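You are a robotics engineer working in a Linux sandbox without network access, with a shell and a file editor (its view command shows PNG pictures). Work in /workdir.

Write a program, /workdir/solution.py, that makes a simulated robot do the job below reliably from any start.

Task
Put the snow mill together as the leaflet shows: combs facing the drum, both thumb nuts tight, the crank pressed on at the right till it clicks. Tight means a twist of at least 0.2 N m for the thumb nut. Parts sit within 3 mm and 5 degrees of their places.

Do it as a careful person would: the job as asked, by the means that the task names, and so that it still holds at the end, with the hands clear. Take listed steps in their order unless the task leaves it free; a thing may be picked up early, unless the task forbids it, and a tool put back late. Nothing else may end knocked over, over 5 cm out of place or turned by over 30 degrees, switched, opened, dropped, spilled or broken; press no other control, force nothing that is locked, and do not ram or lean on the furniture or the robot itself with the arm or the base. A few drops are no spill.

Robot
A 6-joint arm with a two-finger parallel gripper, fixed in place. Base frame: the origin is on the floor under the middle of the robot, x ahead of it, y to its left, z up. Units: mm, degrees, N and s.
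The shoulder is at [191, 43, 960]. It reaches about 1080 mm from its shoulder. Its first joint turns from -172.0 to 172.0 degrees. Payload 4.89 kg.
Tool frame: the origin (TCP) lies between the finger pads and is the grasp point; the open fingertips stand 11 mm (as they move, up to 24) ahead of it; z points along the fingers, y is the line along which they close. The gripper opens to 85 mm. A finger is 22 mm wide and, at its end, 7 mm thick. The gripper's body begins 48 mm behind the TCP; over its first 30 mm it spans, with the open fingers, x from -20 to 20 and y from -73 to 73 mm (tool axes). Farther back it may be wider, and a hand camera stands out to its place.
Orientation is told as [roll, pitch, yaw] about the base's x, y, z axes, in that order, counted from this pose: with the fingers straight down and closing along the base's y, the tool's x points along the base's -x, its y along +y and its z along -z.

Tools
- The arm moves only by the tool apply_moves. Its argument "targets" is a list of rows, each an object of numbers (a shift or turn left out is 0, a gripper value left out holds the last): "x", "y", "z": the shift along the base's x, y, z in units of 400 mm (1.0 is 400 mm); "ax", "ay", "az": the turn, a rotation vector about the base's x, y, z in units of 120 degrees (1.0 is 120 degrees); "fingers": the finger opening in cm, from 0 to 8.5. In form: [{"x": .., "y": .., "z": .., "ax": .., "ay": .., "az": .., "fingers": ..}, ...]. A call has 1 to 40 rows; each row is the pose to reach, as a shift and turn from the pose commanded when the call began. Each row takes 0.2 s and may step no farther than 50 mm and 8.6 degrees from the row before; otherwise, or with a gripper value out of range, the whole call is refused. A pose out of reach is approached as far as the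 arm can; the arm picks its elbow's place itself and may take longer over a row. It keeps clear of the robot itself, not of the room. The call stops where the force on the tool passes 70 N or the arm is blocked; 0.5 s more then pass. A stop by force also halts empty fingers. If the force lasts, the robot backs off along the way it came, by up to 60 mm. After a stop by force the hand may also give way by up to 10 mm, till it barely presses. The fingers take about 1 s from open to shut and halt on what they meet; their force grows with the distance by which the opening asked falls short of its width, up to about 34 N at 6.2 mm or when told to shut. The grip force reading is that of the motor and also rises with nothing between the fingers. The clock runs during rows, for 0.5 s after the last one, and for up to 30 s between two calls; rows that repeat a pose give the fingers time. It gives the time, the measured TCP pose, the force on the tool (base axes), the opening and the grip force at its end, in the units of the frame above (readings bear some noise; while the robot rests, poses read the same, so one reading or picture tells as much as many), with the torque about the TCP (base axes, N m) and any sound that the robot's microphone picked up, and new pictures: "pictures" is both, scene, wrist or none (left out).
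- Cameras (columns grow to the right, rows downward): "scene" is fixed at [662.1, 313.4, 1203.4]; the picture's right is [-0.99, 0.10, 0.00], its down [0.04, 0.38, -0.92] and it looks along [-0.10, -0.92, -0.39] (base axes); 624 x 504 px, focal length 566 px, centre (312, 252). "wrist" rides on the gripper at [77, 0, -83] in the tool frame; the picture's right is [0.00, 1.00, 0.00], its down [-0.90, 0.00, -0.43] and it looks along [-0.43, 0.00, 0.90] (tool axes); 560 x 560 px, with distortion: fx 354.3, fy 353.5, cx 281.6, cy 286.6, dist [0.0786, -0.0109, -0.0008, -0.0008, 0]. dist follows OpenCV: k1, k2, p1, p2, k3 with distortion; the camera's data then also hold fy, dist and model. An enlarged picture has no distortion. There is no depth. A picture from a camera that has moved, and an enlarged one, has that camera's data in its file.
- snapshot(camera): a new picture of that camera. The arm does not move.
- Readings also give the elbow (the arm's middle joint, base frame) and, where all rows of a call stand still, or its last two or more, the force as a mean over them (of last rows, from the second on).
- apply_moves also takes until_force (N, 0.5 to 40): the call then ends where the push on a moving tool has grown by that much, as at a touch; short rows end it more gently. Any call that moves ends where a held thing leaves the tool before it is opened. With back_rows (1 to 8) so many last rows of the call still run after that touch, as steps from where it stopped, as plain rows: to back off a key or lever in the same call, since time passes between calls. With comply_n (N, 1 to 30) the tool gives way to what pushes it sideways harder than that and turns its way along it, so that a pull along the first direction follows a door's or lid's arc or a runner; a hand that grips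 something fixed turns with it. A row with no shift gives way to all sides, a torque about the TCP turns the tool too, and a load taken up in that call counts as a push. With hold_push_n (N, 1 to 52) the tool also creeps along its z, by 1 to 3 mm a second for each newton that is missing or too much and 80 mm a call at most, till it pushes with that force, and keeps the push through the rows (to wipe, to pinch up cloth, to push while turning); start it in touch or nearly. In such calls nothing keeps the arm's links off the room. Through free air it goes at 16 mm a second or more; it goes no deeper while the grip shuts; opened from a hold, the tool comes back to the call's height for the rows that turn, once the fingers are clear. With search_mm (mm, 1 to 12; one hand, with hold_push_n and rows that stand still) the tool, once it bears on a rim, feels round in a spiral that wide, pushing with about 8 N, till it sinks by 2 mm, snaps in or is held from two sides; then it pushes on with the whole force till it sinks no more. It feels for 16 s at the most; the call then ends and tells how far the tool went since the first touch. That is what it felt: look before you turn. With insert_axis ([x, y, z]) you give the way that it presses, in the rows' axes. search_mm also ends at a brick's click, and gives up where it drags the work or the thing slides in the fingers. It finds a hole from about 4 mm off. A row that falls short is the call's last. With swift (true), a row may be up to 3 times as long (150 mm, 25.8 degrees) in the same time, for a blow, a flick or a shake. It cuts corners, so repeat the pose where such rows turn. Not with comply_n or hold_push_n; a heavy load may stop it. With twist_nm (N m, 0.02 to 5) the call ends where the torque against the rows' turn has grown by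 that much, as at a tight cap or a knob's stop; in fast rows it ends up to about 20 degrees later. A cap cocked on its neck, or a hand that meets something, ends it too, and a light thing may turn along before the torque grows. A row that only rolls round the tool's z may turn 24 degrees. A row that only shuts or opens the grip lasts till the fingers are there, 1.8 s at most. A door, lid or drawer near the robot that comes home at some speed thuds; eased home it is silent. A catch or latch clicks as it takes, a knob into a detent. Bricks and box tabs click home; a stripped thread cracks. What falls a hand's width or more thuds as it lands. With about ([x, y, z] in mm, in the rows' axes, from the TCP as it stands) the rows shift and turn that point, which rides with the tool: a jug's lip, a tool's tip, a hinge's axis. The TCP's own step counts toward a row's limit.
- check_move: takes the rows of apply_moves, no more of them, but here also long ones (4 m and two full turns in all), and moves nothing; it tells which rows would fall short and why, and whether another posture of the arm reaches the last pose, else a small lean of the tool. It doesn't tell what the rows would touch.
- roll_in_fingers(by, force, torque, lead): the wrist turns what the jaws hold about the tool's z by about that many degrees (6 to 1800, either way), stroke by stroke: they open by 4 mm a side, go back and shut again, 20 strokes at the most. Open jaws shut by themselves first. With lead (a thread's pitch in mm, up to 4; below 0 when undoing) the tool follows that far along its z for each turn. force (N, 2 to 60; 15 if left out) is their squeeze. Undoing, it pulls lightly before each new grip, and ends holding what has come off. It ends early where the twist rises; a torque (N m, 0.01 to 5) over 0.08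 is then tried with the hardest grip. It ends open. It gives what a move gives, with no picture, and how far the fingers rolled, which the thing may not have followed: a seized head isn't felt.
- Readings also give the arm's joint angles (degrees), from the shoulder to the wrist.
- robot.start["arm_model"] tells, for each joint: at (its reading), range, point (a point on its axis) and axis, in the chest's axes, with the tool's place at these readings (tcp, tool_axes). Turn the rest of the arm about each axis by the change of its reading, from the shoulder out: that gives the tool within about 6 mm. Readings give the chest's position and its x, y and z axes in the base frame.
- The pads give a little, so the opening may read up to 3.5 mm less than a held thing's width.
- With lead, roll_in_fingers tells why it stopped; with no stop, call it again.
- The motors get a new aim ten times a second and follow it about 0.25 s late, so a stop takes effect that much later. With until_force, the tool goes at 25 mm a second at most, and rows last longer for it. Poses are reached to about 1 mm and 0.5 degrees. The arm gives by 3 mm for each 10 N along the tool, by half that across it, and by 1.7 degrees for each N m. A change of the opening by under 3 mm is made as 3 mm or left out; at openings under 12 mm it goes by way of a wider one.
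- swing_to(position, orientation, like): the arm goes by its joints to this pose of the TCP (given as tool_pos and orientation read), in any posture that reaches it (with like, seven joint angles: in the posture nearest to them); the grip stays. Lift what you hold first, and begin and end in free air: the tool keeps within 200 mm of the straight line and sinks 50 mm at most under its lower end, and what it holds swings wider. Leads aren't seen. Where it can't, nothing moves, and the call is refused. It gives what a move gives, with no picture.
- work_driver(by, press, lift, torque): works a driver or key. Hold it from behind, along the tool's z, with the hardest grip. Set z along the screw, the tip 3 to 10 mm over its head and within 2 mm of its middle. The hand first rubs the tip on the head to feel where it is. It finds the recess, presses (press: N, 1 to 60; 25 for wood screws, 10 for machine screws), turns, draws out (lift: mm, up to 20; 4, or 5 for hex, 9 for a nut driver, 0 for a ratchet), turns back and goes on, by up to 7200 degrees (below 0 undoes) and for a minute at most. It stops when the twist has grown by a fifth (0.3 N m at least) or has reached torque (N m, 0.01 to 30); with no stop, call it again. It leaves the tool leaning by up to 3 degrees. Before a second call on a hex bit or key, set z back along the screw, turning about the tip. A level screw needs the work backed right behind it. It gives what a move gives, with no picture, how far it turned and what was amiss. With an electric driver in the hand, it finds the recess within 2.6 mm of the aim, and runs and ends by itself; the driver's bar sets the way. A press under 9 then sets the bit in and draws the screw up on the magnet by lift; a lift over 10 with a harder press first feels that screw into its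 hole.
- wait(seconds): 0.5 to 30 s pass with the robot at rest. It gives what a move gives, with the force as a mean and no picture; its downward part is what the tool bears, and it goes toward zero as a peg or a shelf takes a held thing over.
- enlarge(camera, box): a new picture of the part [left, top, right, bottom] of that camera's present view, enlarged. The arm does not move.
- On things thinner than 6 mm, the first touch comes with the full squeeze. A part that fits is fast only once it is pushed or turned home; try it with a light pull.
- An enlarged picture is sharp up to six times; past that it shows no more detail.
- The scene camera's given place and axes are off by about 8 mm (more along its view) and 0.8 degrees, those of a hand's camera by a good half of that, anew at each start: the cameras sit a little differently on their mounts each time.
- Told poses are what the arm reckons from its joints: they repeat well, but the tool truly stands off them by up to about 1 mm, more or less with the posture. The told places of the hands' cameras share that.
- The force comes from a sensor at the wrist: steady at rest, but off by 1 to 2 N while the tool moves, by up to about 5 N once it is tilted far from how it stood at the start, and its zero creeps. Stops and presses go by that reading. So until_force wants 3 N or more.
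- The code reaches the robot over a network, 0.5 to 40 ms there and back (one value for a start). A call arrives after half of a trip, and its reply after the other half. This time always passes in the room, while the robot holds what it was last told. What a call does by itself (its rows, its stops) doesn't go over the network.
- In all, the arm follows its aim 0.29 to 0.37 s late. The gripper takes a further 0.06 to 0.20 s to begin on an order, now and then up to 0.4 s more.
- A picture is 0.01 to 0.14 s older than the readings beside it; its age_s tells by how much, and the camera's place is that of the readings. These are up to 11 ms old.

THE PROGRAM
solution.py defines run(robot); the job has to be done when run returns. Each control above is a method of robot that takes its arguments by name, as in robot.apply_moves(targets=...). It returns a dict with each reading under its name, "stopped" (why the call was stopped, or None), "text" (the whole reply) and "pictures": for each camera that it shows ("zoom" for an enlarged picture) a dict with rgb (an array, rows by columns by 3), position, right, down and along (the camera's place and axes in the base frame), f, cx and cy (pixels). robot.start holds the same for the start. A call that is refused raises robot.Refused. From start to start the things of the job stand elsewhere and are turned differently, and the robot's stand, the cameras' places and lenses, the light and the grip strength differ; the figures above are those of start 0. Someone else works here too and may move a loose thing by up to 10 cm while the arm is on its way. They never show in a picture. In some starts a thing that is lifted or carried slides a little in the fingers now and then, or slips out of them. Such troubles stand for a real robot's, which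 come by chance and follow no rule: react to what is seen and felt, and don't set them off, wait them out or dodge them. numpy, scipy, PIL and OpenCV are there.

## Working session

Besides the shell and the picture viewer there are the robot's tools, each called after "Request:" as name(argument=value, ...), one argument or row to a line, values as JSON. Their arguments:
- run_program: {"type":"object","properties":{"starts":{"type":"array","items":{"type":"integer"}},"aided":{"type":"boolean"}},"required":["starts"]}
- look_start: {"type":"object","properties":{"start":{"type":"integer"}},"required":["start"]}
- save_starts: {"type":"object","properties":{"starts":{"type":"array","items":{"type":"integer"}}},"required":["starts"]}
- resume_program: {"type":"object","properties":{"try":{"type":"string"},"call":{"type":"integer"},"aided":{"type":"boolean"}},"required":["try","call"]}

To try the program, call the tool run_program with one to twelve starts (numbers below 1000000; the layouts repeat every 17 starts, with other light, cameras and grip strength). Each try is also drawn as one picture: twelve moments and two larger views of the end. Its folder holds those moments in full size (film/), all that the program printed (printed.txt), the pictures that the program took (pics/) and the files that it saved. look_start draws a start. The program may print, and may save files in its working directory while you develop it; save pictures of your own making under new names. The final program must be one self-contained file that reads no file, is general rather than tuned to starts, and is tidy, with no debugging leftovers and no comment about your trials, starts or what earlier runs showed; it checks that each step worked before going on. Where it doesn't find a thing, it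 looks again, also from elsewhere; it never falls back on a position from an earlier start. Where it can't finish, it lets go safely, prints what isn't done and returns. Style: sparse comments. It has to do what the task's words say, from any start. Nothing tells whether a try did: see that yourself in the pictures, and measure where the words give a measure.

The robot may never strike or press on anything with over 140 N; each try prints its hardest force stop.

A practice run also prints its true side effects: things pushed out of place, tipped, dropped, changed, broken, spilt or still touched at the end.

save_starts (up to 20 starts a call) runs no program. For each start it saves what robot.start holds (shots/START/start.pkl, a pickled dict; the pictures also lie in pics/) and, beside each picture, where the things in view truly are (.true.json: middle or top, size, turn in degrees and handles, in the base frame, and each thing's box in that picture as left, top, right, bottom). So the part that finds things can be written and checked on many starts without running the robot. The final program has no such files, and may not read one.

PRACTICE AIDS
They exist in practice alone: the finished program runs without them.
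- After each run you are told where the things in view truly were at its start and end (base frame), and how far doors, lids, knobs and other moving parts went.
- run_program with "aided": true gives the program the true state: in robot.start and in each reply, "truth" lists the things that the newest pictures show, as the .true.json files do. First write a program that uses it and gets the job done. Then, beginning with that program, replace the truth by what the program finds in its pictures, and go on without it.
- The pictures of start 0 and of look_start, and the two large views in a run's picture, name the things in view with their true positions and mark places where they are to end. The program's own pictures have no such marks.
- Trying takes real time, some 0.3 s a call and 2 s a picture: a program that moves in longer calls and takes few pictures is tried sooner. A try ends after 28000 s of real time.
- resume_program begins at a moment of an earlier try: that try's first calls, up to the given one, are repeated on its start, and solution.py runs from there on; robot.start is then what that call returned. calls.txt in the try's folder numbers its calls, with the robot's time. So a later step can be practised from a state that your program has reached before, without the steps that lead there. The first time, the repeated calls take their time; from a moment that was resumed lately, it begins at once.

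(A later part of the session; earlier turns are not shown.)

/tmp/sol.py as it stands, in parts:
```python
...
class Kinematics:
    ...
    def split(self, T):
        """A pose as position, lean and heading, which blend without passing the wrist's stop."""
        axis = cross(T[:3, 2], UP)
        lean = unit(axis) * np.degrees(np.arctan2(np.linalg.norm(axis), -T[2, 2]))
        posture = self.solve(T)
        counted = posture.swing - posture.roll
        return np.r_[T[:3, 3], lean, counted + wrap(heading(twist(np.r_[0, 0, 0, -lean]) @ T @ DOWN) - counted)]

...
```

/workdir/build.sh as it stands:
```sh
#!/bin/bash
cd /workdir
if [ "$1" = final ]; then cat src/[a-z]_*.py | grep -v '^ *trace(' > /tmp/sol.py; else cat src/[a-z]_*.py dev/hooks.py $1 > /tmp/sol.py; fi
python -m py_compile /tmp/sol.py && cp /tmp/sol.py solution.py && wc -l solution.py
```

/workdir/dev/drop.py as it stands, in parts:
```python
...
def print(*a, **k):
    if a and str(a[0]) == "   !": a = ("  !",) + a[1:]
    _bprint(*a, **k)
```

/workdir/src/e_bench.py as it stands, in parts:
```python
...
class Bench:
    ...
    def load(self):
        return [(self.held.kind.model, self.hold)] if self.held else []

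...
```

```bash
cd /workdir && ls runs/047_start117 runs/047_start117/film; ls runs/047_start117/pics | wc -l; head -c 1500 runs/047_start117/calls.txt; cat dev/hooks.py; ls dev
```

```text
runs/047_start117:
calls.txt
film
film.png
pics
printed.txt
solution.py

runs/047_start117/film:
00_0s.png
01_36s.png
02_73s.png
03_107s.png
04_167s.png
05_230s.png
06_329s.png
07_468s.png
08_710s.png
09_852s.png
10_998s.png
11_1155s.png
252
1 1.6 s apply_moves
2 2.6 s apply_moves
3 3.5 s apply_moves
4 3.5 s snapshot
5 4.7 s check_move
6 7.2 s apply_moves
7 8.2 s wait
8 8.2 s enlarge
9 10.2 s check_move
10 15.7 s apply_moves
11 22.6 s apply_moves
12 23.6 s wait
13 23.6 s enlarge
14 23.6 s check_move
15 26.3 s apply_moves
16 27.3 s wait
17 27.3 s enlarge
18 27.4 s check_move
19 30.3 s apply_moves
20 31.3 s wait
21 31.3 s enlarge
22 31.4 s check_move
23 35.8 s apply_moves
24 36.8 s wait
25 36.9 s enlarge
26 36.9 s check_move
27 38.8 s apply_moves
28 39.8 s wait
29 39.8 s enlarge
30 39.9 s check_move
31 42.7 s apply_moves
32 43.8 s wait
33 43.8 s enlarge
34 43.8 s check_move
35 45.3 s apply_moves
36 47.2 s apply_moves
37 48.2 s wait
38 48.2 s enlarge
39 49.7 s apply_moves
40 50.7 s wait
41 50.7 s enlarge
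42 52.4 s apply_moves
43 53.4 s wait
44 53.4 s enlarge
45 55.0 s check_move
46 56.6 s apply_moves
47 57.7 s wait
48 57.7 s enlarge
49 57.7 s check_move
50 59.8 s apply_moves
51 60.8 s wait
52 60.9 s enlarge
53 60.9 s check_move
54 62.8 s apply_moves
55 63.8 s wait
56 63.8 s enlarge
57 63.9 s check_move
58 66.1 s apply_moves
59 67.1 s wait
60 67.1 s enlarge
61 67.2 s check_move
62 69.0 s apply_moves
63 70.1 s wait
64 70.1 s enlarge
65 70.1 s check_move
66 72.8 s apply_moves
67 73.8 s wait
68 73.8 s enlarge
69 89.9 s check_move
70 91.8 s apply_moves
71 92.8 s wait
72 92.8 s enlarge
73 92.9 s check_move
74 95.0 s apply_moves
75 96.0 s wait
76 96.0 s enlarge
77 96.1 s check_move
78 99.4 s apply_moves
79 100.4 s wait
80 

# ---- dev hooks
import sys as _sys, pickle as _pickle, time as _time, traceback as _tb, builtins as _b
np.set_printoptions(suppress=True, linewidth=200, precision=2)
_LOG = {"views": [], "fits": [], "states": [], "calls": 0}
def print(*a, **k):
    if a and str(a[0]) == "  search": _LOG["quiet"] = True
    if not _LOG.get("quiet"):
        _b.print(*a, **k, file=open("log.txt", "a"))
        if a and (not str(a[0]).startswith(("  ", "fetch", "park", "CAL")) or str(a[0]).startswith("   !")): _b.print(*a, **k)
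    else:
        _b.print(*a, **k, file=open("search.txt", "a"))
        if not a: _LOG["quiet"] = False
def trace(*a): print(*a)
def _put(b):
    with open("views.bin", "ab") as f: at = f.tell(); f.write(b.tobytes())
    return at, len(b)
_View = View.__init__
def _init(self, picture, camera, tool=None, width=None):
    _View(self, picture, camera, tool, width)
    self.id = len(_LOG["views"])
    _LOG["views"].append(dict(at=_put(cv2.imencode(".png", self.rgb)[1]), f=picture["f"], cx=picture["cx"], cy=picture["cy"], camera=camera, tool=tool, width=width))
View.__init__ = _init
_refine = refine
def refine(views, model, T, *a, **k):
    out = _refine(views, model, T, *a, **k)
    name = next((n for n, v in globals().items() if v is model), None)
    _LOG["fits"].append(([(v.id, v.camera) for v in views], name, T, out[0], out[1]))
    return out
class _Count:
    def __init__(self, robot): self._r = robot
    def __getattr__(self, n):
        v = getattr(self._r, n)
        if n in ("start", "Refused"): return v
        def f(*a, **k):
            _LOG["calls"] += 1
            try: r = v(*a, **k)
            except self._r.Refused as e: _LOG["said"] = "refused " + str(e); print("   ~ refused", n, str(e)[:200]); raise
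            if n == "check_move": _LOG["said"] = r["text"].replace("\n", " ")
            return r
        return f
_run = run
def run(robot):
    t = _time.process_time()
    try:
        _run(_Count(robot))
    except Exception:
        e = _sys.exc_info(); print("FAILED", repr(e[1]), [(f.name, f.lineno) for f in _tb.extract_tb(e[2])][1:])
    finally:
        print("cpu", round(_time.process_time() - t))
        _pickle.dump(_LOG, open("log.pkl", "wb"))
def _finit(self, *a):
    Exception.__init__(self, *a); print("   !", *a, f"(call {_LOG['calls']}, view {len(_LOG['views'])})")
Failed.__init__ = _finit
_note = Arm.note
def _nnote(self, reply):
    skip = ("text", "time_s", "tool_pos", "orientation", "force", "moment", "width", "grip_force", "joint angles", "elbow", "pictures", "mean force", "chest position", "chest axes", "arm_model", "truth", "joints allow a turn about the tool's z of")
    extra = {k: v for k, v in reply.items() if k not in skip and v and not k.startswith("stopped in") and "changed by as much as was asked" not in str(v)}
    if extra: print("   ~", reply["time_s"], _LOG["calls"], str(extra)[:300])
    return _note(self, reply)
Arm.note = _nnote
_cp = Arm.can_pass
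def _ncp(self, poses):
    ok = _cp(self, poses)
    if not ok: print("   cannot pass", _LOG["calls"], _LOG.get("said", "")[:400])
    return ok
Arm.can_pass = _ncp
_attempt = Job.attempt
def _nattempt(self, step, *a):
    if self.mill is not None and self.parts:
        _LOG["states"].append(dict(call=_LOG["calls"], mill=self.mill, leaflet=self.leaflet, mount=self.arm.mount, ground=self.ground,
                                   parts=[(p.kind.name, p.pose, p.seated) for p in self.parts]))
        print("  == step", len(_LOG["states"]) - 1, "call", _LOG["calls"], "view", len(_LOG["views"]))
    return _attempt(self, step, *a)
Job.attempt = _nattempt
cal.pkl
chk.py
common.py
crop.py
drop.py
drops.py
e1.py
e10.py
e11.py
e12.py
e13.py
e14.py
e15.py
e16.py
e17.py
e18.py
e19.py
e2.py
e20.py
e21.py
e3.py
e4.py
e5.py
e6.py
e7.py
e8.py
e9.py
ed.py
fake.py
fallen.py
fits.py
force.py
gather.py
hooks.py
hunt.py
m1.py
m2.py
m3.py
m4.py
m5.py
m6.py
meas.py
mill.pkl
mills.pkl
near.py
p1.py
p2.py
py
redrop.py
resume.py
routeplot.py
routes.py
s6.pkl
s7.pkl
sheet.py
show.py
spread.py
states.pkl
synth.py
t1.py
t10.py
t11.py
t12.py
t13.py
t14.py
t15.py
t16.py
t17.py
t18.py
t19.py
t2.py
t20.py
t21.py
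t22.py
t23.py
t24.py
t25.py
t26.py
t27.py
t28.py
t3.py
t4.py
t5.py
t6.py
t7.py
t8.py
t9.py
tile.py
truth.py
xlib.py
```

```bash
cd /workdir && cat dev/tile.py dev/resume.py dev/show.py | head -120; awk '$2>225 && $2<470' runs/047_start117/calls.txt | tr '\n' ';' | sed 's/ s apply_moves/A/g; s/ s check_move/c/g; s/ s wait/w/g; s/ s enlarge/E/g'; echo; ls runs/047_start117/pics | tr '\n' ' ' | head -c 2500
```

```text
import sys,numpy as np
from PIL import Image, ImageDraw
out=sys.argv[1]; n=int(sys.argv[2]); sc=float(sys.argv[3]); fs=sys.argv[4:]
ims=[Image.open(f).convert('RGB') for f in fs]
ims=[i.resize((int(i.width*sc),int(i.height*sc)),Image.LANCZOS) for i in ims]
w=max(i.width for i in ims);h=max(i.height for i in ims)
S=Image.new('RGB',(w*n,h*((len(ims)+n-1)//n)))
for k,i in enumerate(ims):
    ImageDraw.Draw(i).text((3,3),fs[k].split('/')[-1],fill=(255,255,0))
    S.paste(i,(k%n*w,k//n*h))
S.save(out)
# resume.py RUN FIRST [LAST]: builds a solution.py that goes on from the start of step FIRST of that run
from common import *
import subprocess
L=pickle.load(open(rundir(sys.argv[1])+'/log.pkl','rb')); k=int(sys.argv[2]); last=int(sys.argv[3]) if len(sys.argv)>3 else 99
st=L['states'][k]; s=int(sys.argv[1].split('start')[1]); w=pickle.load(open(f'/workdir/shots/{s%17}/start.pkl','rb'))['pictures']['wrist']
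r=lambda a:'np.array(%s)'%np.asarray(a).tolist()
open('/tmp/res.py','w').write(f'''
def _run(robot):
    robot.start.setdefault("pictures", {{}})["wrist"] = dict(rgb=np.zeros((560, 560, 3)), f={w['f']}, cx={w['cx']}, cy={w['cy']})
    job = Job(robot)
    job.mill, job.leaflet, job.arm.mount, job.ground = {r(st['mill'])}, {r(st['leaflet'])}, {r(st['mount'])}, np.float32({r(st['ground'])})
    job.reserved = [(RUNWAY, job.mill), (CRANK_ROOM, job.mill)]
    for name, T, seated in [{', '.join('(%r, %s, %r)'%(n,r(T),z) for n,T,z in st['parts'])}]:
        job.parts.append(Part(next(k for k in KINDS if k.name == name), T)); job.parts[-1].seated = seated
    for k in KINDS: k.count = sum(p.kind is k for p in job.parts)
    for name, step, *arguments in list(job.steps())[{k}:{last+1}]:
        job.attempt(step, *arguments)
''')
subprocess.run(['/workdir/build.sh','/tmp/res.py']); print('resume at call',st['call'])
import sys,pickle,numpy as np
from PIL import Image, ImageDraw
S=pickle.load(open(sys.argv[1],'rb')); n=int(sys.argv[2]); sc=float(sys.argv[3]); ids=eval(sys.argv[4])
ims=[Image.fromarray(S[i]['rgb']) for i in ids]
ims=[i.resize((int(i.width*sc),int(i.height*sc)),Image.LANCZOS) for i in ims]
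w=max(i.width for i in ims);h=max(i.height for i in ims)
O=Image.new('RGB',(w*n,h*((len(ims)+n-1)//n)))
for k,(i,j) in enumerate(zip(ims,ids)):
    ImageDraw.Draw(i).text((3,3),f"{j} {S[j].get('name','')}",fill=(255,255,0))
    O.paste(i,(k%n*w,k//n*h))
O.save('v/t.png')
157 227.6A;158 228.5A;159 229.4A;160 230.3A;161 231.1A;162 232.8A;163 234.1A;164 235.2A;165 236.0c;166 241.5A;167 249.8A;168 250.8w;169 250.8E;170 254.3A;171 256.4A;172 257.2A;173 260.4c;174 266.7A;175 267.7w;176 267.7E;177 270.3A;178 271.9A;179 272.8A;180 273.7c;181 274.6A;182 275.6w;183 275.6E;184 278.2A;185 279.8A;186 280.7A;187 281.6c;188 282.5A;189 283.5w;190 283.5E;191 286.0A;192 287.6A;193 288.5A;194 289.4c;195 290.3A;196 291.3w;197 291.3E;198 293.8A;199 295.5A;200 296.4A;201 297.2c;202 298.1A;203 299.1w;204 299.1E;205 301.7A;206 303.3A;207 304.2A;208 305.1c;209 306.0A;210 307.0w;211 307.0E;212 309.4A;213 311.1A;214 312.0A;215 312.9c;216 313.7A;217 314.8w;218 314.8E;219 317.4A;220 319.1A;221 319.9A;222 320.8c;223 321.7A;224 322.7w;225 322.7E;226 325.5A;227 327.2A;228 328.1A;229 328.9c;230 329.8A;231 330.8w;232 330.9E;233 333.2A;234 335.6A;235 336.9A;236 338.2A;237 339.7A;238 341.6A;239 341.6c;240 345.1A;241 346.1w;242 346.1E;243 346.2c;244 348.4A;245 349.5w;246 349.5E;247 350.6c;248 352.8A;249 353.8w;250 353.8E;251 353.9c;252 355.8A;253 356.8w;254 356.8E;255 356.9c;256 361.9A;257 363.0w;258 363.0E;259 363.1c;260 368.5A;261 369.5w;262 369.6E;263 395.1c;264 396.6A;265 397.6w;266 397.6E;267 397.7c;268 403.2A;269 408.3A;270 409.3w;271 409.3E;272 409.4c;273 414.4A;274 415.5w;275 415.5E;276 415.6c;277 421.0A;278 422.1w;279 422.1E;280 436.6c;281 439.2A;282 440.2w;283 440.3E;284 440.3c;285 441.2A;286 442.2w;287 442.2E;288 442.3c;289 443.1A;290 444.1w;291 444.2E;292 444.2c;293 445.1A;294 446.1w;295 446.1E;296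 458.4c;297 460.5A;298 461.5w;299 461.5E;300 461.6c;301 463.0A;302 464.1w;303 464.1E;304 466.1c;305 467.6A;306 468.6w;307 468.7E;308 468.8c;
000_scene.json 000_scene.png 000_wrist.json 000_wrist.png 004_scene.json 004_scene.png 008_zoom.json 008_zoom.png 016_zoom.json 016_zoom.png 020_zoom.json 020_zoom.png 025_zoom.json 025_zoom.png 030_zoom.json 030_zoom.png 034_zoom.json 034_zoom.png 039_zoom.json 039_zoom.png 045_zoom.json 045_zoom.png 048_zoom.json 048_zoom.png 052_zoom.json 052_zoom.png 056_zoom.json 056_zoom.png 061_zoom.json 061_zoom.png 065_zoom.json 065_zoom.png 070_zoom.json 070_zoom.png 074_zoom.json 074_zoom.png 079_zoom.json 079_zoom.png 084_zoom.json 084_zoom.png 089_zoom.json 089_zoom.png 094_zoom.json 094_zoom.png 098_zoom.json 098_zoom.png 103_zoom.json 103_zoom.png 107_zoom.json 107_zoom.png 114_zoom.json 114_zoom.png 135_zoom.json 135_zoom.png 147_zoom.json 147_zoom.png 167_zoom.json 167_zoom.png 179_zoom.json 179_zoom.png 197_zoom.json 197_zoom.png 205_zoom.json 205_zoom.png 212_zoom.json 212_zoom.png 220_zoom.json 220_zoom.png 227_zoom.json 227_zoom.png 235_zoom.json 235_zoom.png 242_zoom.json 242_zoom.png 250_zoom.json 250_zoom.png 257_zoom.json 257_zoom.png 265_zoom.json 265_zoom.png 275_zoom.json 275_zoom.png 280_zoom.json 280_zoom.png 284_zoom.json 284_zoom.png 288_zoom.json 288_zoom.png 292_zoom.json 292_zoom.png 297_zoom.json 297_zoom.png 302_zoom.json 302_zoom.png 307_zoom.json 307_zoom.png 311_zoom.json 311_zoom.png 316_zoom.json 316_zoom.png 320_zoom.json 320_zoom.png 324_zoom.json 324_zoom.png 329_zoom.json 329_zoom.png 333_zoom.json 333_zoom.png 337_zoom.json 337_zoom.png 341_zoom.json 341_zoom.png 346_zoom.json 346_zoom.png 351_zoom.json 351_zoom.png 355_zoom.json 355_zoom.png 360_zoom.json 360_zoom.png 365_zoom.json 365_zoom.png 369_zoom.json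 369_zoom.png 373_zoom.json 373_zoom.png 377_zoom.json 377_zoom.png 381_zoom.json 381_zoom.png 385_zoom.json 385_zoom.png 390_zoom.json 390_zoom.png 395_zoom.json 395_zoom.png 399_zoom.json 399_zoom.png 403_zoom.json 403_zoom.png 408_zoom.json 408_zoom.png 413_zoom.json 413_zoom.png 417_zoom.json 417_zoom.png 421_zoom.json 421_zoom.png 426_zoom.json 426_zoom.png 431_zoom.json 431_zoom.png 435_zoom.json 435_zoom.png 439_zoom.json 439_zoom.png 444_zoom.json 444_zoom.png 449_zoom.json 449_zoom.png 453_zoom.json 453_zoom.png 457_zoom.json 457_zoom.png 462_zoom.json 462_zoom.png 466_zoom.json 466_zoom.png 470_zoom.json 470_zoom.png 474_zoom.json 474_zoom.png 478_zoom.json 478_zoom.png 482_zoom.json 482_zoom.png 487_zoom.json 487_zoom.png 491_zoom.json 491_zoom.png 495_zoom.json 495_zoom.png 499_zoom.json 499_zoom.png 504_zoom.j
```

View /workdir/runs/047_start117/film/06_329s.png

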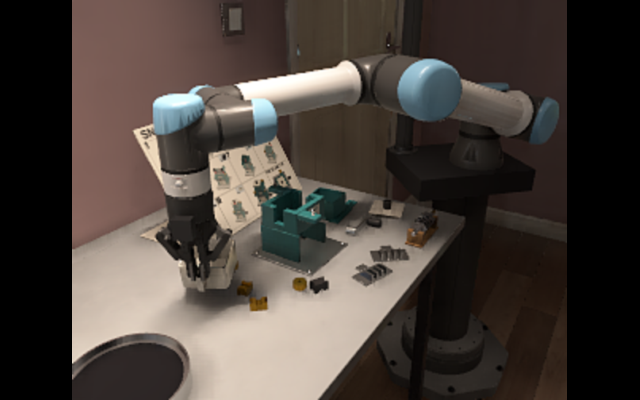

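```bash
cd /workdir && P=runs/047_start117/pics; python dev/tile.py v/t.png 5 0.5 $P/107_zoom.png $P/114_zoom.png $P/135_zoom.png $P/147_zoom.png $P/167_zoom.png $P/179_zoom.png $P/197_zoom.png $P/205_zoom.png $P/212_zoom.png $P/220_zoom.png $P/227_zoom.png $P/257_zoom.png $P/265_zoom.png $P/275_zoom.png $P/280_zoom.png; for n in 114 135 147 167 179 197 205 212 220 275; do cat $P/${n}_zoom.json | tr -d '\n ' | head -c 400; echo; done; awk '$2>140 && $2<252' runs/047_start117/calls.txt | tr '\n' ';' | sed 's/ s apply_moves/A/g; s/ s check_move/c/g; s/ s wait/w/g; s/ s enlarge/E/g'
```

```text
{"position":[393.8,-419.4,927.7],"right":[0.897,0.4419,-0.0003],"down":[0.3991,-0.81,0.4297],"along":[0.1897,-0.3855,-0.903],"f":1409.2,"cx":276.2,"cy":335.3,"age_s":0.035}
{"position":[378.8,-656.8,897.1],"right":[0.965,0.2622,0.0016],"down":[0.2354,-0.8688,0.4356],"along":[0.1157,-0.42,-0.9002],"f":898.1,"cx":272.5,"cy":138.5,"age_s":0.02}
{"position":[490.6,-439.5,927.0],"right":[1.0,0.0041,-0.0001],"down":[0.0037,-0.9013,0.4332],"along":[0.0017,-0.4332,-0.9013],"f":1266.6,"cx":269.6,"cy":333.2,"age_s":0.037}
{"position":[460.3,-536.8,897.9],"right":[0.8675,0.4974,-0.0024],"down":[0.4493,-0.7815,0.4327],"along":[0.2134,-0.3765,-0.9015],"f":970.9,"cx":275.9,"cy":125.2,"age_s":0.049}
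{"position":[517.3,-856.2,938.7],"right":[-0.5363,-0.844,0.0014],"down":[-0.7625,0.4852,0.4278],"along":[-0.3619,0.2284,-0.9038],"f":557.1,"cx":277.5,"cy":432.1,"age_s":0.047}
{"position":[392.7,-507.1,913.6],"right":[-0.7058,0.7085,-0.0005],"down":[0.6427,0.6406,0.4201],"along":[0.2979,0.2961,-0.9075],"f":368.4,"cx":280.9,"cy":285.5,"age_s":0.034}
{"position":[442.3,-766.4,908.5],"right":[0.2578,0.9662,-0.0035],"down":[0.8694,-0.2305,0.4369],"along":[0.4214,-0.1157,-0.8995],"f":368.4,"cx":280.9,"cy":285.5,"age_s":0.041}
{"position":[442.3,-766.5,909.0],"right":[0.2579,0.9662,-0.0033],"down":[0.8732,-0.2316,0.4287],"along":[0.4135,-0.1134,-0.9034],"f":368.4,"cx":280.9,"cy":285.5,"age_s":0.022}
{"position":[441.8,-766.6,908.8],"right":[0.2582,0.966,-0.0051],"down":[0.871,-0.2305,0.4337],"along":[0.4178,-0.1166,-0.9011],"f":368.4,"cx":280.9,"cy":285.5,"age_s":0.033}
{"position":[522.4,-787.6,1039.7],"right":[-0.7102,0.704,0.0004],"down":[0.704,0.7102,-0.0006],"along":[-0.0008,-0.0002,-1.0],"f":456.4,"cx":280.2,"cy":280.2,"age_s":0.038}
102 140.1A;103 140.9A;104 144.2A;105 145.1A;106 146.0A;107 146.8A;108 147.7A;109 149.4A;110 150.9A;111 151.9A;112 152.6c;113 157.3A;114 158.3w;115 158.3E;116 161.1A;117 164.0A;118 165.3A;119 166.6A;120 168.1A;121 171.0c;122 174.0A;123 175.9A;124 176.9w;125 176.9E;126 178.7A;127 181.8A;128 182.6A;129 183.5A;130 184.4A;131 185.2A;132 188.5A;133 189.4A;134 190.3A;135 191.1A;136 192.0A;137 193.5A;138 194.8A;139 195.8A;140 196.0c;141 198.1A;142 199.1w;143 199.1E;144 201.9A;145 204.3A;146 205.8A;147 207.1A;148 208.6A;149 208.7c;150 215.6A;151 217.4A;152 218.5w;153 218.5E;154 220.4A;155 223.7A;156 224.6A;157 227.6A;158 228.5A;159 229.4A;160 230.3A;161 231.1A;162 232.8A;163 234.1A;164 235.2A;165 236.0c;166 241.5A;167 249.8A;168 250.8w;169 250.8E;
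```

View /workdir/v/t.png

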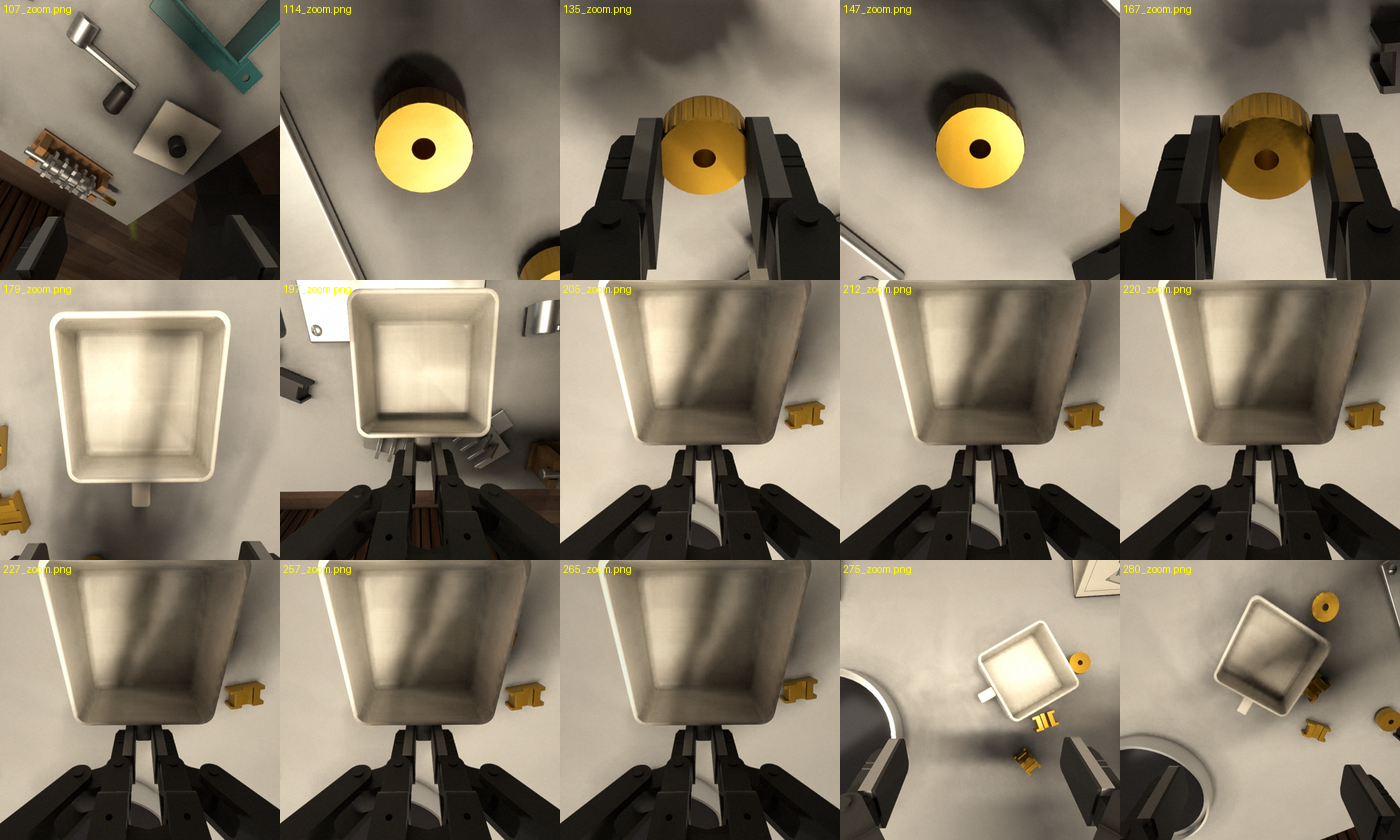

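```bash
cd /workdir && P=runs/047_start118/pics; F=$(ls $P/*zoom.png | tail -24); python dev/tile.py v/t.png 6 0.42 $F; awk '$2>820' runs/047_start118/calls.txt | tr '\n' ';' | sed 's/ s apply_moves/A/g; s/ s check_move/c/g; s/ s wait/w/g; s/ s enlarge/E/g'
```

```text
570 820.8A;571 821.6A;572 822.4A;573 823.2A;574 825.3A;575 826.1A;576 826.9A;577 827.7A;578 828.6A;579 830.6A;580 831.6A;581 832.4A;582 832.4c;583 833.2A;584 834.2w;585 834.2E;586 835.4w;587 835.4E;588 836.3A;589 837.1A;590 837.9A;591 838.7A;592 840.9A;593 841.7A;594 842.5A;595 843.3A;596 844.1A;597 846.2A;598 847.0A;599 847.9A;600 848.7A;601 849.5A;602 851.7A;603 852.5A;604 853.4A;605 854.2A;606 855.0A;607 857.1A;608 857.9A;609 858.7A;610 859.5A;611 860.4A;612 862.6A;613 863.4A;614 864.3A;615 865.1A;616 865.9A;617 868.2A;618 869.0A;619 869.8A;620 870.6A;621 871.5A;622 873.6A;623 874.4A;624 875.2A;625 876.0A;626 876.9A;627 879.0A;628 879.8A;629 880.6A;630 881.4A;631 882.2A;632 884.2A;633 885.2A;634 886.0A;635 887.1c;636 888.3A;637 889.8A;638 890.1c;639 892.6A;640 893.6w;641 893.6E;642 894.0c;643 896.0A;644 897.0w;645 897.0E;646 897.5c;647 899.5A;648 900.5w;649 900.5E;650 900.9c;651 904.1A;652 905.1w;653 905.1E;654 905.2c;655 906.9A;656 907.9w;657 907.9E;658 908.0c;659 910.0A;660 911.0w;661 911.0E;662 912.5c;663 914.1A;664 915.1w;665 915.1E;666 915.2c;667 919.6A;668 920.6w;669 920.6E;670 920.7c;671 925.5A;672 926.5w;673 926.5E;674 926.6c;675 932.2A;676 933.2w;677 933.2E;678 964.2A;679 964.2c;680 965.7A;681 966.7w;682 966.7E;683 966.7c;684 968.3A;685 969.3w;686 969.3E;687 970.5A;688 970.5c;689 972.3A;690 973.3w;691 973.3E;692 973.4c;693 975.0A;694 976.0w;695 976.0E;696 977.2A;697 977.2c;698 978.9A;699 979.9w;700 979.9E;701 979.9c;702 981.5A;703 982.5w;704 982.5E;705 983.7A;706 983.8c;707 985.4A;708 986.4w;709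 986.4E;710 986.4c;711 988.0A;712 989.1w;713 989.1E;714 990.2A;715 990.3c;716 991.9A;717 992.9w;718 992.9E;719 992.9c;720 994.6A;721 995.7w;722 995.7E;723 996.8A;724 996.9c;725 998.5A;726 999.5w;727 999.5E;728 999.5c;729 1001.1A;730 1002.2w;731 1002.2E;732 1003.3A;733 1003.4c;734 1005.0A;735 1006.0w;736 1006.0E;737 1006.0c;738 1007.7A;739 1008.7w;740 1008.7E;741 1008.8c;742 1010.0A;
```

View /workdir/v/t.png

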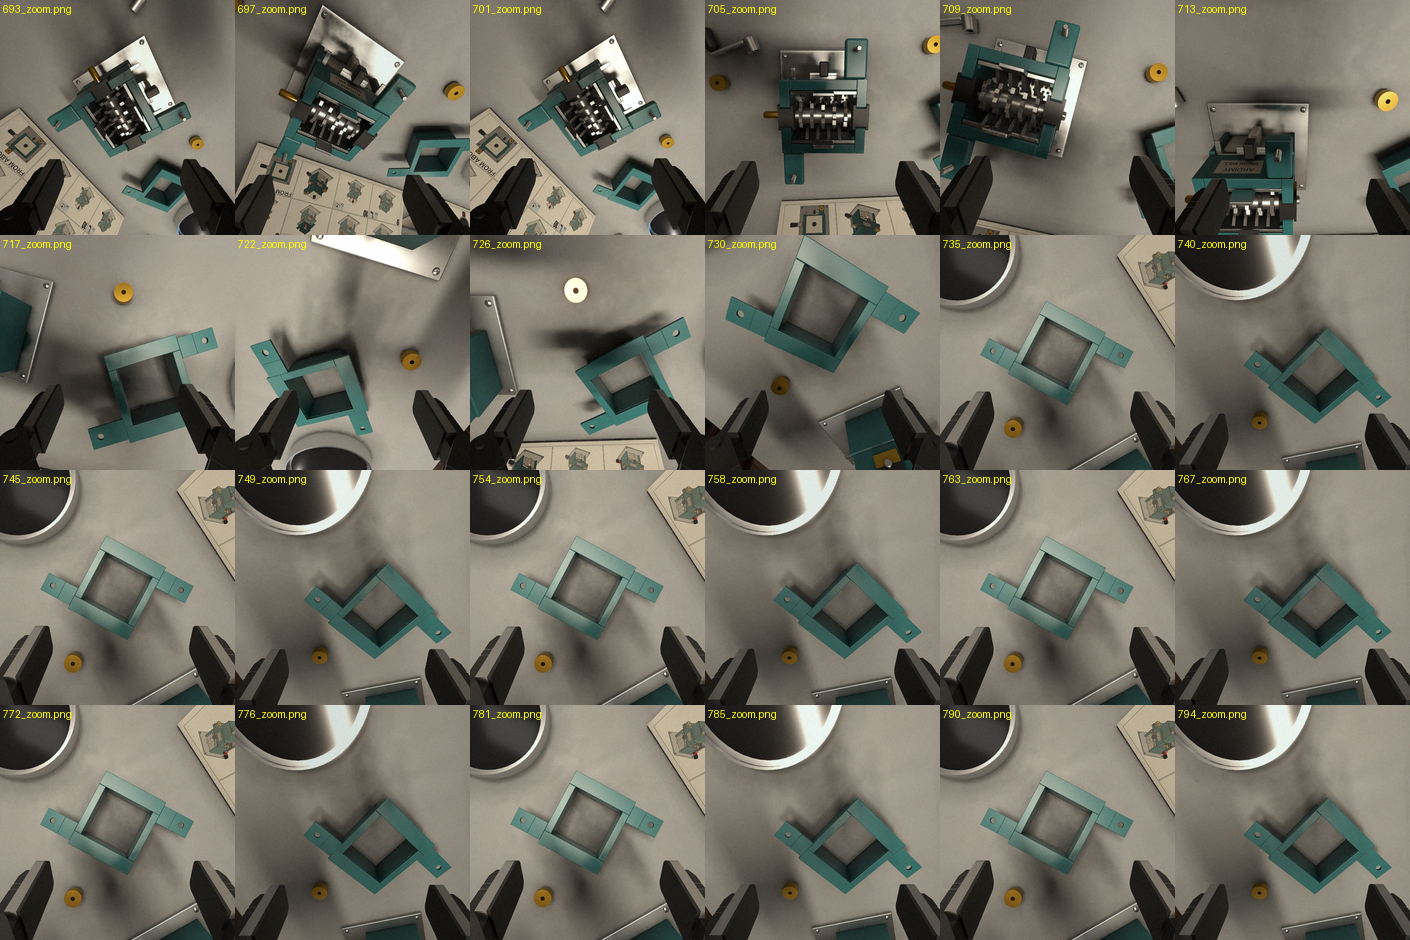

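```bash
cd /workdir && P=runs/047_start118/pics; F=$(ls $P/*zoom.png | tail -32 | head -8); python dev/tile.py v/t.png 4 0.62 $F; awk '$2>745 && $2<821' runs/047_start118/calls.txt | tr '\n' ';' | sed 's/ s apply_moves/A/g; s/ s check_move/c/g; s/ s wait/w/g; s/ s enlarge/E/g'; echo; grep -h "regard" runs/04[0-6]*/log.txt runs/03[0-9]*/log.txt | awk '{print}' | wc -l
```

```text
503 745.9A;504 747.1A;505 749.4A;506 750.8A;507 752.0A;508 753.4A;509 754.4w;510 754.4E;511 754.6c;512 757.0A;513 758.8A;514 759.8w;515 759.9E;516 760.9A;517 764.1A;518 765.0A;519 765.8A;520 766.6A;521 767.4A;522 770.4A;523 771.2A;524 772.0A;525 772.9A;526 773.7A;527 775.1A;528 776.5A;529 777.5A;530 778.0c;531 781.6A;532 782.6w;533 782.6E;534 783.8w;535 783.8E;536 784.7A;537 785.5A;538 786.3A;539 787.1A;540 789.1A;541 789.9A;542 790.7A;543 791.5A;544 792.4A;545 794.4A;546 795.2A;547 796.0A;548 796.8A;549 797.6A;550 799.5A;551 800.4A;552 801.2A;553 802.0A;554 802.8A;555 804.8A;556 805.6A;557 806.5A;558 807.3A;559 808.1A;560 810.2A;561 811.0A;562 811.9A;563 812.7A;564 814.8A;565 815.7A;566 816.5A;567 817.3A;568 818.1A;569 820.0A;570 820.8A;
1150
```

View /workdir/v/t.png

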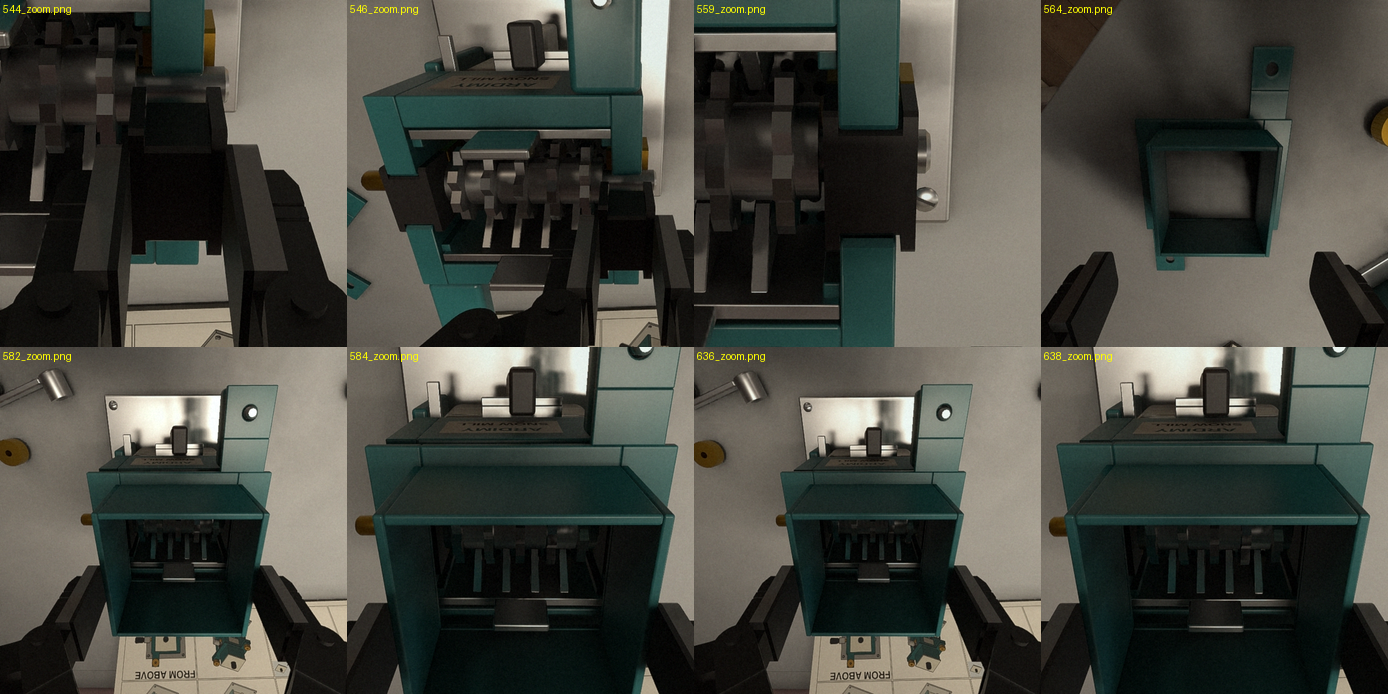

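```bash
cd /workdir && P=runs/047_start115/pics; python - <<'E'
import json,glob
rows=[]
calls=[l.split() for l in open('/workdir/runs/047_start115/calls.txt') if 'enlarge' in l]
fs=sorted(glob.glob('/workdir/runs/047_start115/pics/*zoom.json'),key=lambda f:int(f.split('/')[-1].split('_')[0]))
print(len(calls),len(fs))
for c,f in zip(calls,fs):
    if 400<float(c[1])<1000:
        j=json.load(open(f)); print(c[0],c[1],f.split('/')[-1][:4],[round(v) for v in j['position']],[round(v,2) for v in j['along']],round(j['f']))
E
```

```text
223 223
279 416.5 316_ [534, -455, 1007] [0.3, -0.3, -0.9] 1540
284 421.6 322_ [468, -294, 969] [0.29, -0.32, -0.9] 912
302 446.8 341_ [632, -509, 1024] [-0.31, -0.31, -0.9] 637
304 448.0 343_ [632, -509, 1024] [-0.31, -0.31, -0.9] 646
321 471.0 361_ [630, -509, 1046] [-0.3, -0.3, -0.9] 908
326 477.3 366_ [813, -161, 969] [0.14, -0.41, -0.9] 908
331 481.4 371_ [839, -229, 1038] [0.0, 0.0, -1.0] 457
335 484.4 375_ [778, -81, 1008] [0.11, -0.42, -0.9] 458
339 491.4 379_ [757, -231, 956] [0.01, -0.0, -1.0] 584
344 500.7 385_ [728, -324, 934] [0.11, 0.42, -0.9] 585
348 506.9 389_ [676, -186, 935] [0.37, -0.22, -0.9] 586
352 513.1 393_ [823, -171, 935] [-0.31, -0.3, -0.9] 586
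356 532.3 398_ [806, -228, 978] [0.0, -0.0, -1.0] 586
361 543.4 403_ [774, -318, 954] [0.11, 0.42, -0.9] 585
365 549.6 407_ [723, -180, 956] [0.37, -0.21, -0.9] 586
369 555.8 411_ [869, -165, 956] [-0.31, -0.3, -0.9] 586
373 575.3 416_ [832, -272, 978] [0.0, -0.0, -1.0] 587
378 587.0 421_ [799, -361, 955] [0.12, 0.41, -0.9] 585
382 593.1 425_ [747, -223, 956] [0.38, -0.21, -0.9] 586
386 599.3 429_ [895, -209, 955] [-0.31, -0.3, -0.9] 585
390 621.6 434_ [946, -110, 970] [0.0, 0.0, -1.0] 586
395 633.3 439_ [938, -203, 948] [0.0, 0.43, -0.9] 587
399 639.5 443_ [852, -83, 948] [0.41, -0.11, -0.9] 585
403 645.7 447_ [991, -31, 948] [-0.22, -0.37, -0.9] 586
407 665.7 452_ [813, -303, 1038] [0.0, -0.0, -1.0] 457
411 668.3 456_ [912, -204, 1037] [0.0, -0.0, -1.0] 457
415 677.4 460_ [777, -206, 977] [-0.0, -0.0, -1.0] 586
420 688.5 465_ [744, -297, 955] [0.11, 0.41, -0.9] 586
424 694.5 469_ [692, -157, 955] [0.38, -0.21, -0.9] 586
428 700.8 474_ [840, -144, 955] [-0.31, -0.3, -0.9] 586
432 721.5 478_ [1031, -316, 970] [-0.0, -0.0, -1.0] 586
436 729.5 482_ [893, -276, 918] [0.63, -0.17, -0.76] 587
440 731.5 486_ [894, -274, 918] [0.62, -0.17, -0.76] 586
444 733.5 490_ [894, -275, 918] [0.63, -0.17, -0.76] 586
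448 757.0 495_ [882, -137, 953] [0.0, -0.0, -1.0] 587
453 766.3 500_ [877, -235, 931] [-0.0, 0.43, -0.9] 586
457 772.5 504_ [792, -115, 930] [0.41, -0.11, -0.9] 585
461 779.3 508_ [949, -78, 931] [-0.31, -0.31, -0.9] 585
465 800.2 513_ [1004, -340, 977] [0.0, 0.0, -1.0] 586
470 809.5 518_ [861, -335, 925] [0.65, -0.0, -0.76] 587
474 812.3 522_ [881, -267, 925] [0.57, -0.32, -0.76] 587
478 814.7 526_ [904, -238, 925] [0.46, -0.46, -0.76] 587
483 843.0 532_ [932, -226, 843] [0.7, -0.65, -0.29] 591
488 851.1 537_ [1008, -293, 1037] [0.0, -0.0, -1.0] 456
492 856.7 541_ [928, -80, 966] [0.17, -0.63, -0.76] 459
496 866.4 545_ [980, -365, 1037] [-0.0, 0.0, -1.0] 456
500 873.8 549_ [911, -167, 966] [0.56, -0.33, -0.76] 458
504 888.2 554_ [979, -379, 957] [-0.0, -0.0, -1.0] 586
508 895.6 558_ [846, -336, 904] [0.63, -0.17, -0.76] 585
512 898.0 562_ [861, -303, 904] [0.56, -0.32, -0.76] 587
516 900.4 566_ [883, -276, 904] [0.46, -0.45, -0.76] 587
520 924.6 570_ [1041, -317, 970] [-0.0, 0.01, -1.0] 586
526 940.6 577_ [1036, -317, 969] [0.01, 0.0, -1.0] 584
532 956.5 583_ [1040, -316, 970] [-0.0, 0.0, -1.0] 586
536 958.5 587_ [1040, -316, 970] [-0.0, 0.0, -1.0] 586
542 991.5 594_ [932, -436, 970] [0.0, 0.0, -1.0] 587
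546 999.7 598_ [840, -332, 918] [0.46, -0.46, -0.76] 587
```

```bash
cd /workdir && P=runs/047_start115/pics; F=""; for n in 316 322 341 343 361 366 371 375 379 385 398 416 434 452 456 478 482 495 513 518 532 537 541 545; do F="$F $P/${n}_zoom.png"; done; python dev/tile.py v/t.png 6 0.42 $F; awk '$2>410 && $2<485' runs/047_start115/calls.txt | tr '\n' ';' | sed 's/ s apply_moves/A/g; s/ s check_move/c/g; s/ s wait/w/g; s/ s enlarge/E/g'
```

```text
274 411.1A;275 412.7A;276 414.0A;277 415.4A;278 416.5w;279 416.5E;280 416.7c;281 418.4A;282 420.5A;283 421.5w;284 421.6E;285 423.5A;286 426.5A;287 427.4A;288 428.2A;289 429.1A;290 429.9A;291 433.2A;292 434.0A;293 434.9A;294 435.7A;295 436.6A;296 438.2A;297 439.7A;298 440.8A;299 441.0c;300 445.7A;301 446.7w;302 446.8E;303 447.9w;304 448.0E;305 448.9A;306 449.7A;307 450.6A;308 451.4A;309 453.2A;310 454.0A;311 454.9A;312 455.7A;313 456.6A;314 459.8A;315 463.7A;316 466.1A;317 467.2A;318 468.4A;319 469.9A;320 470.9w;321 471.0E;322 471.1c;323 474.0A;324 476.2A;325 477.3w;326 477.3E;327 478.4A;328 478.4c;329 480.3A;330 481.3w;331 481.4E;332 481.4c;333 483.3A;334 484.3w;335 484.4E;
```

View /workdir/v/t.png

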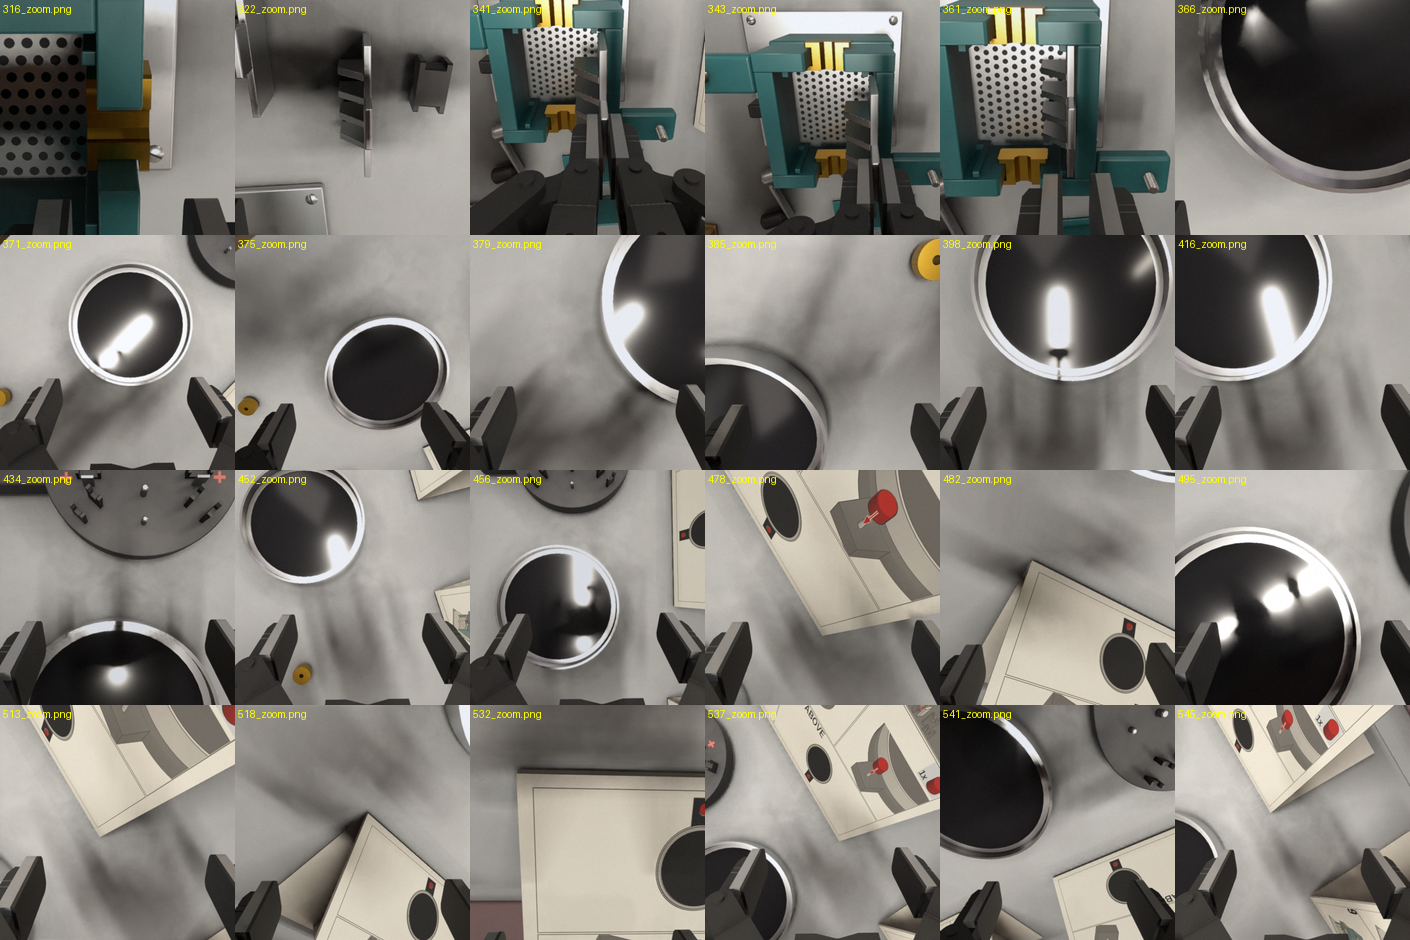

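```bash
cd /workdir && cp solution.py /tmp/final_047.py && ./build.sh
```

```text
2103 solution.py
```

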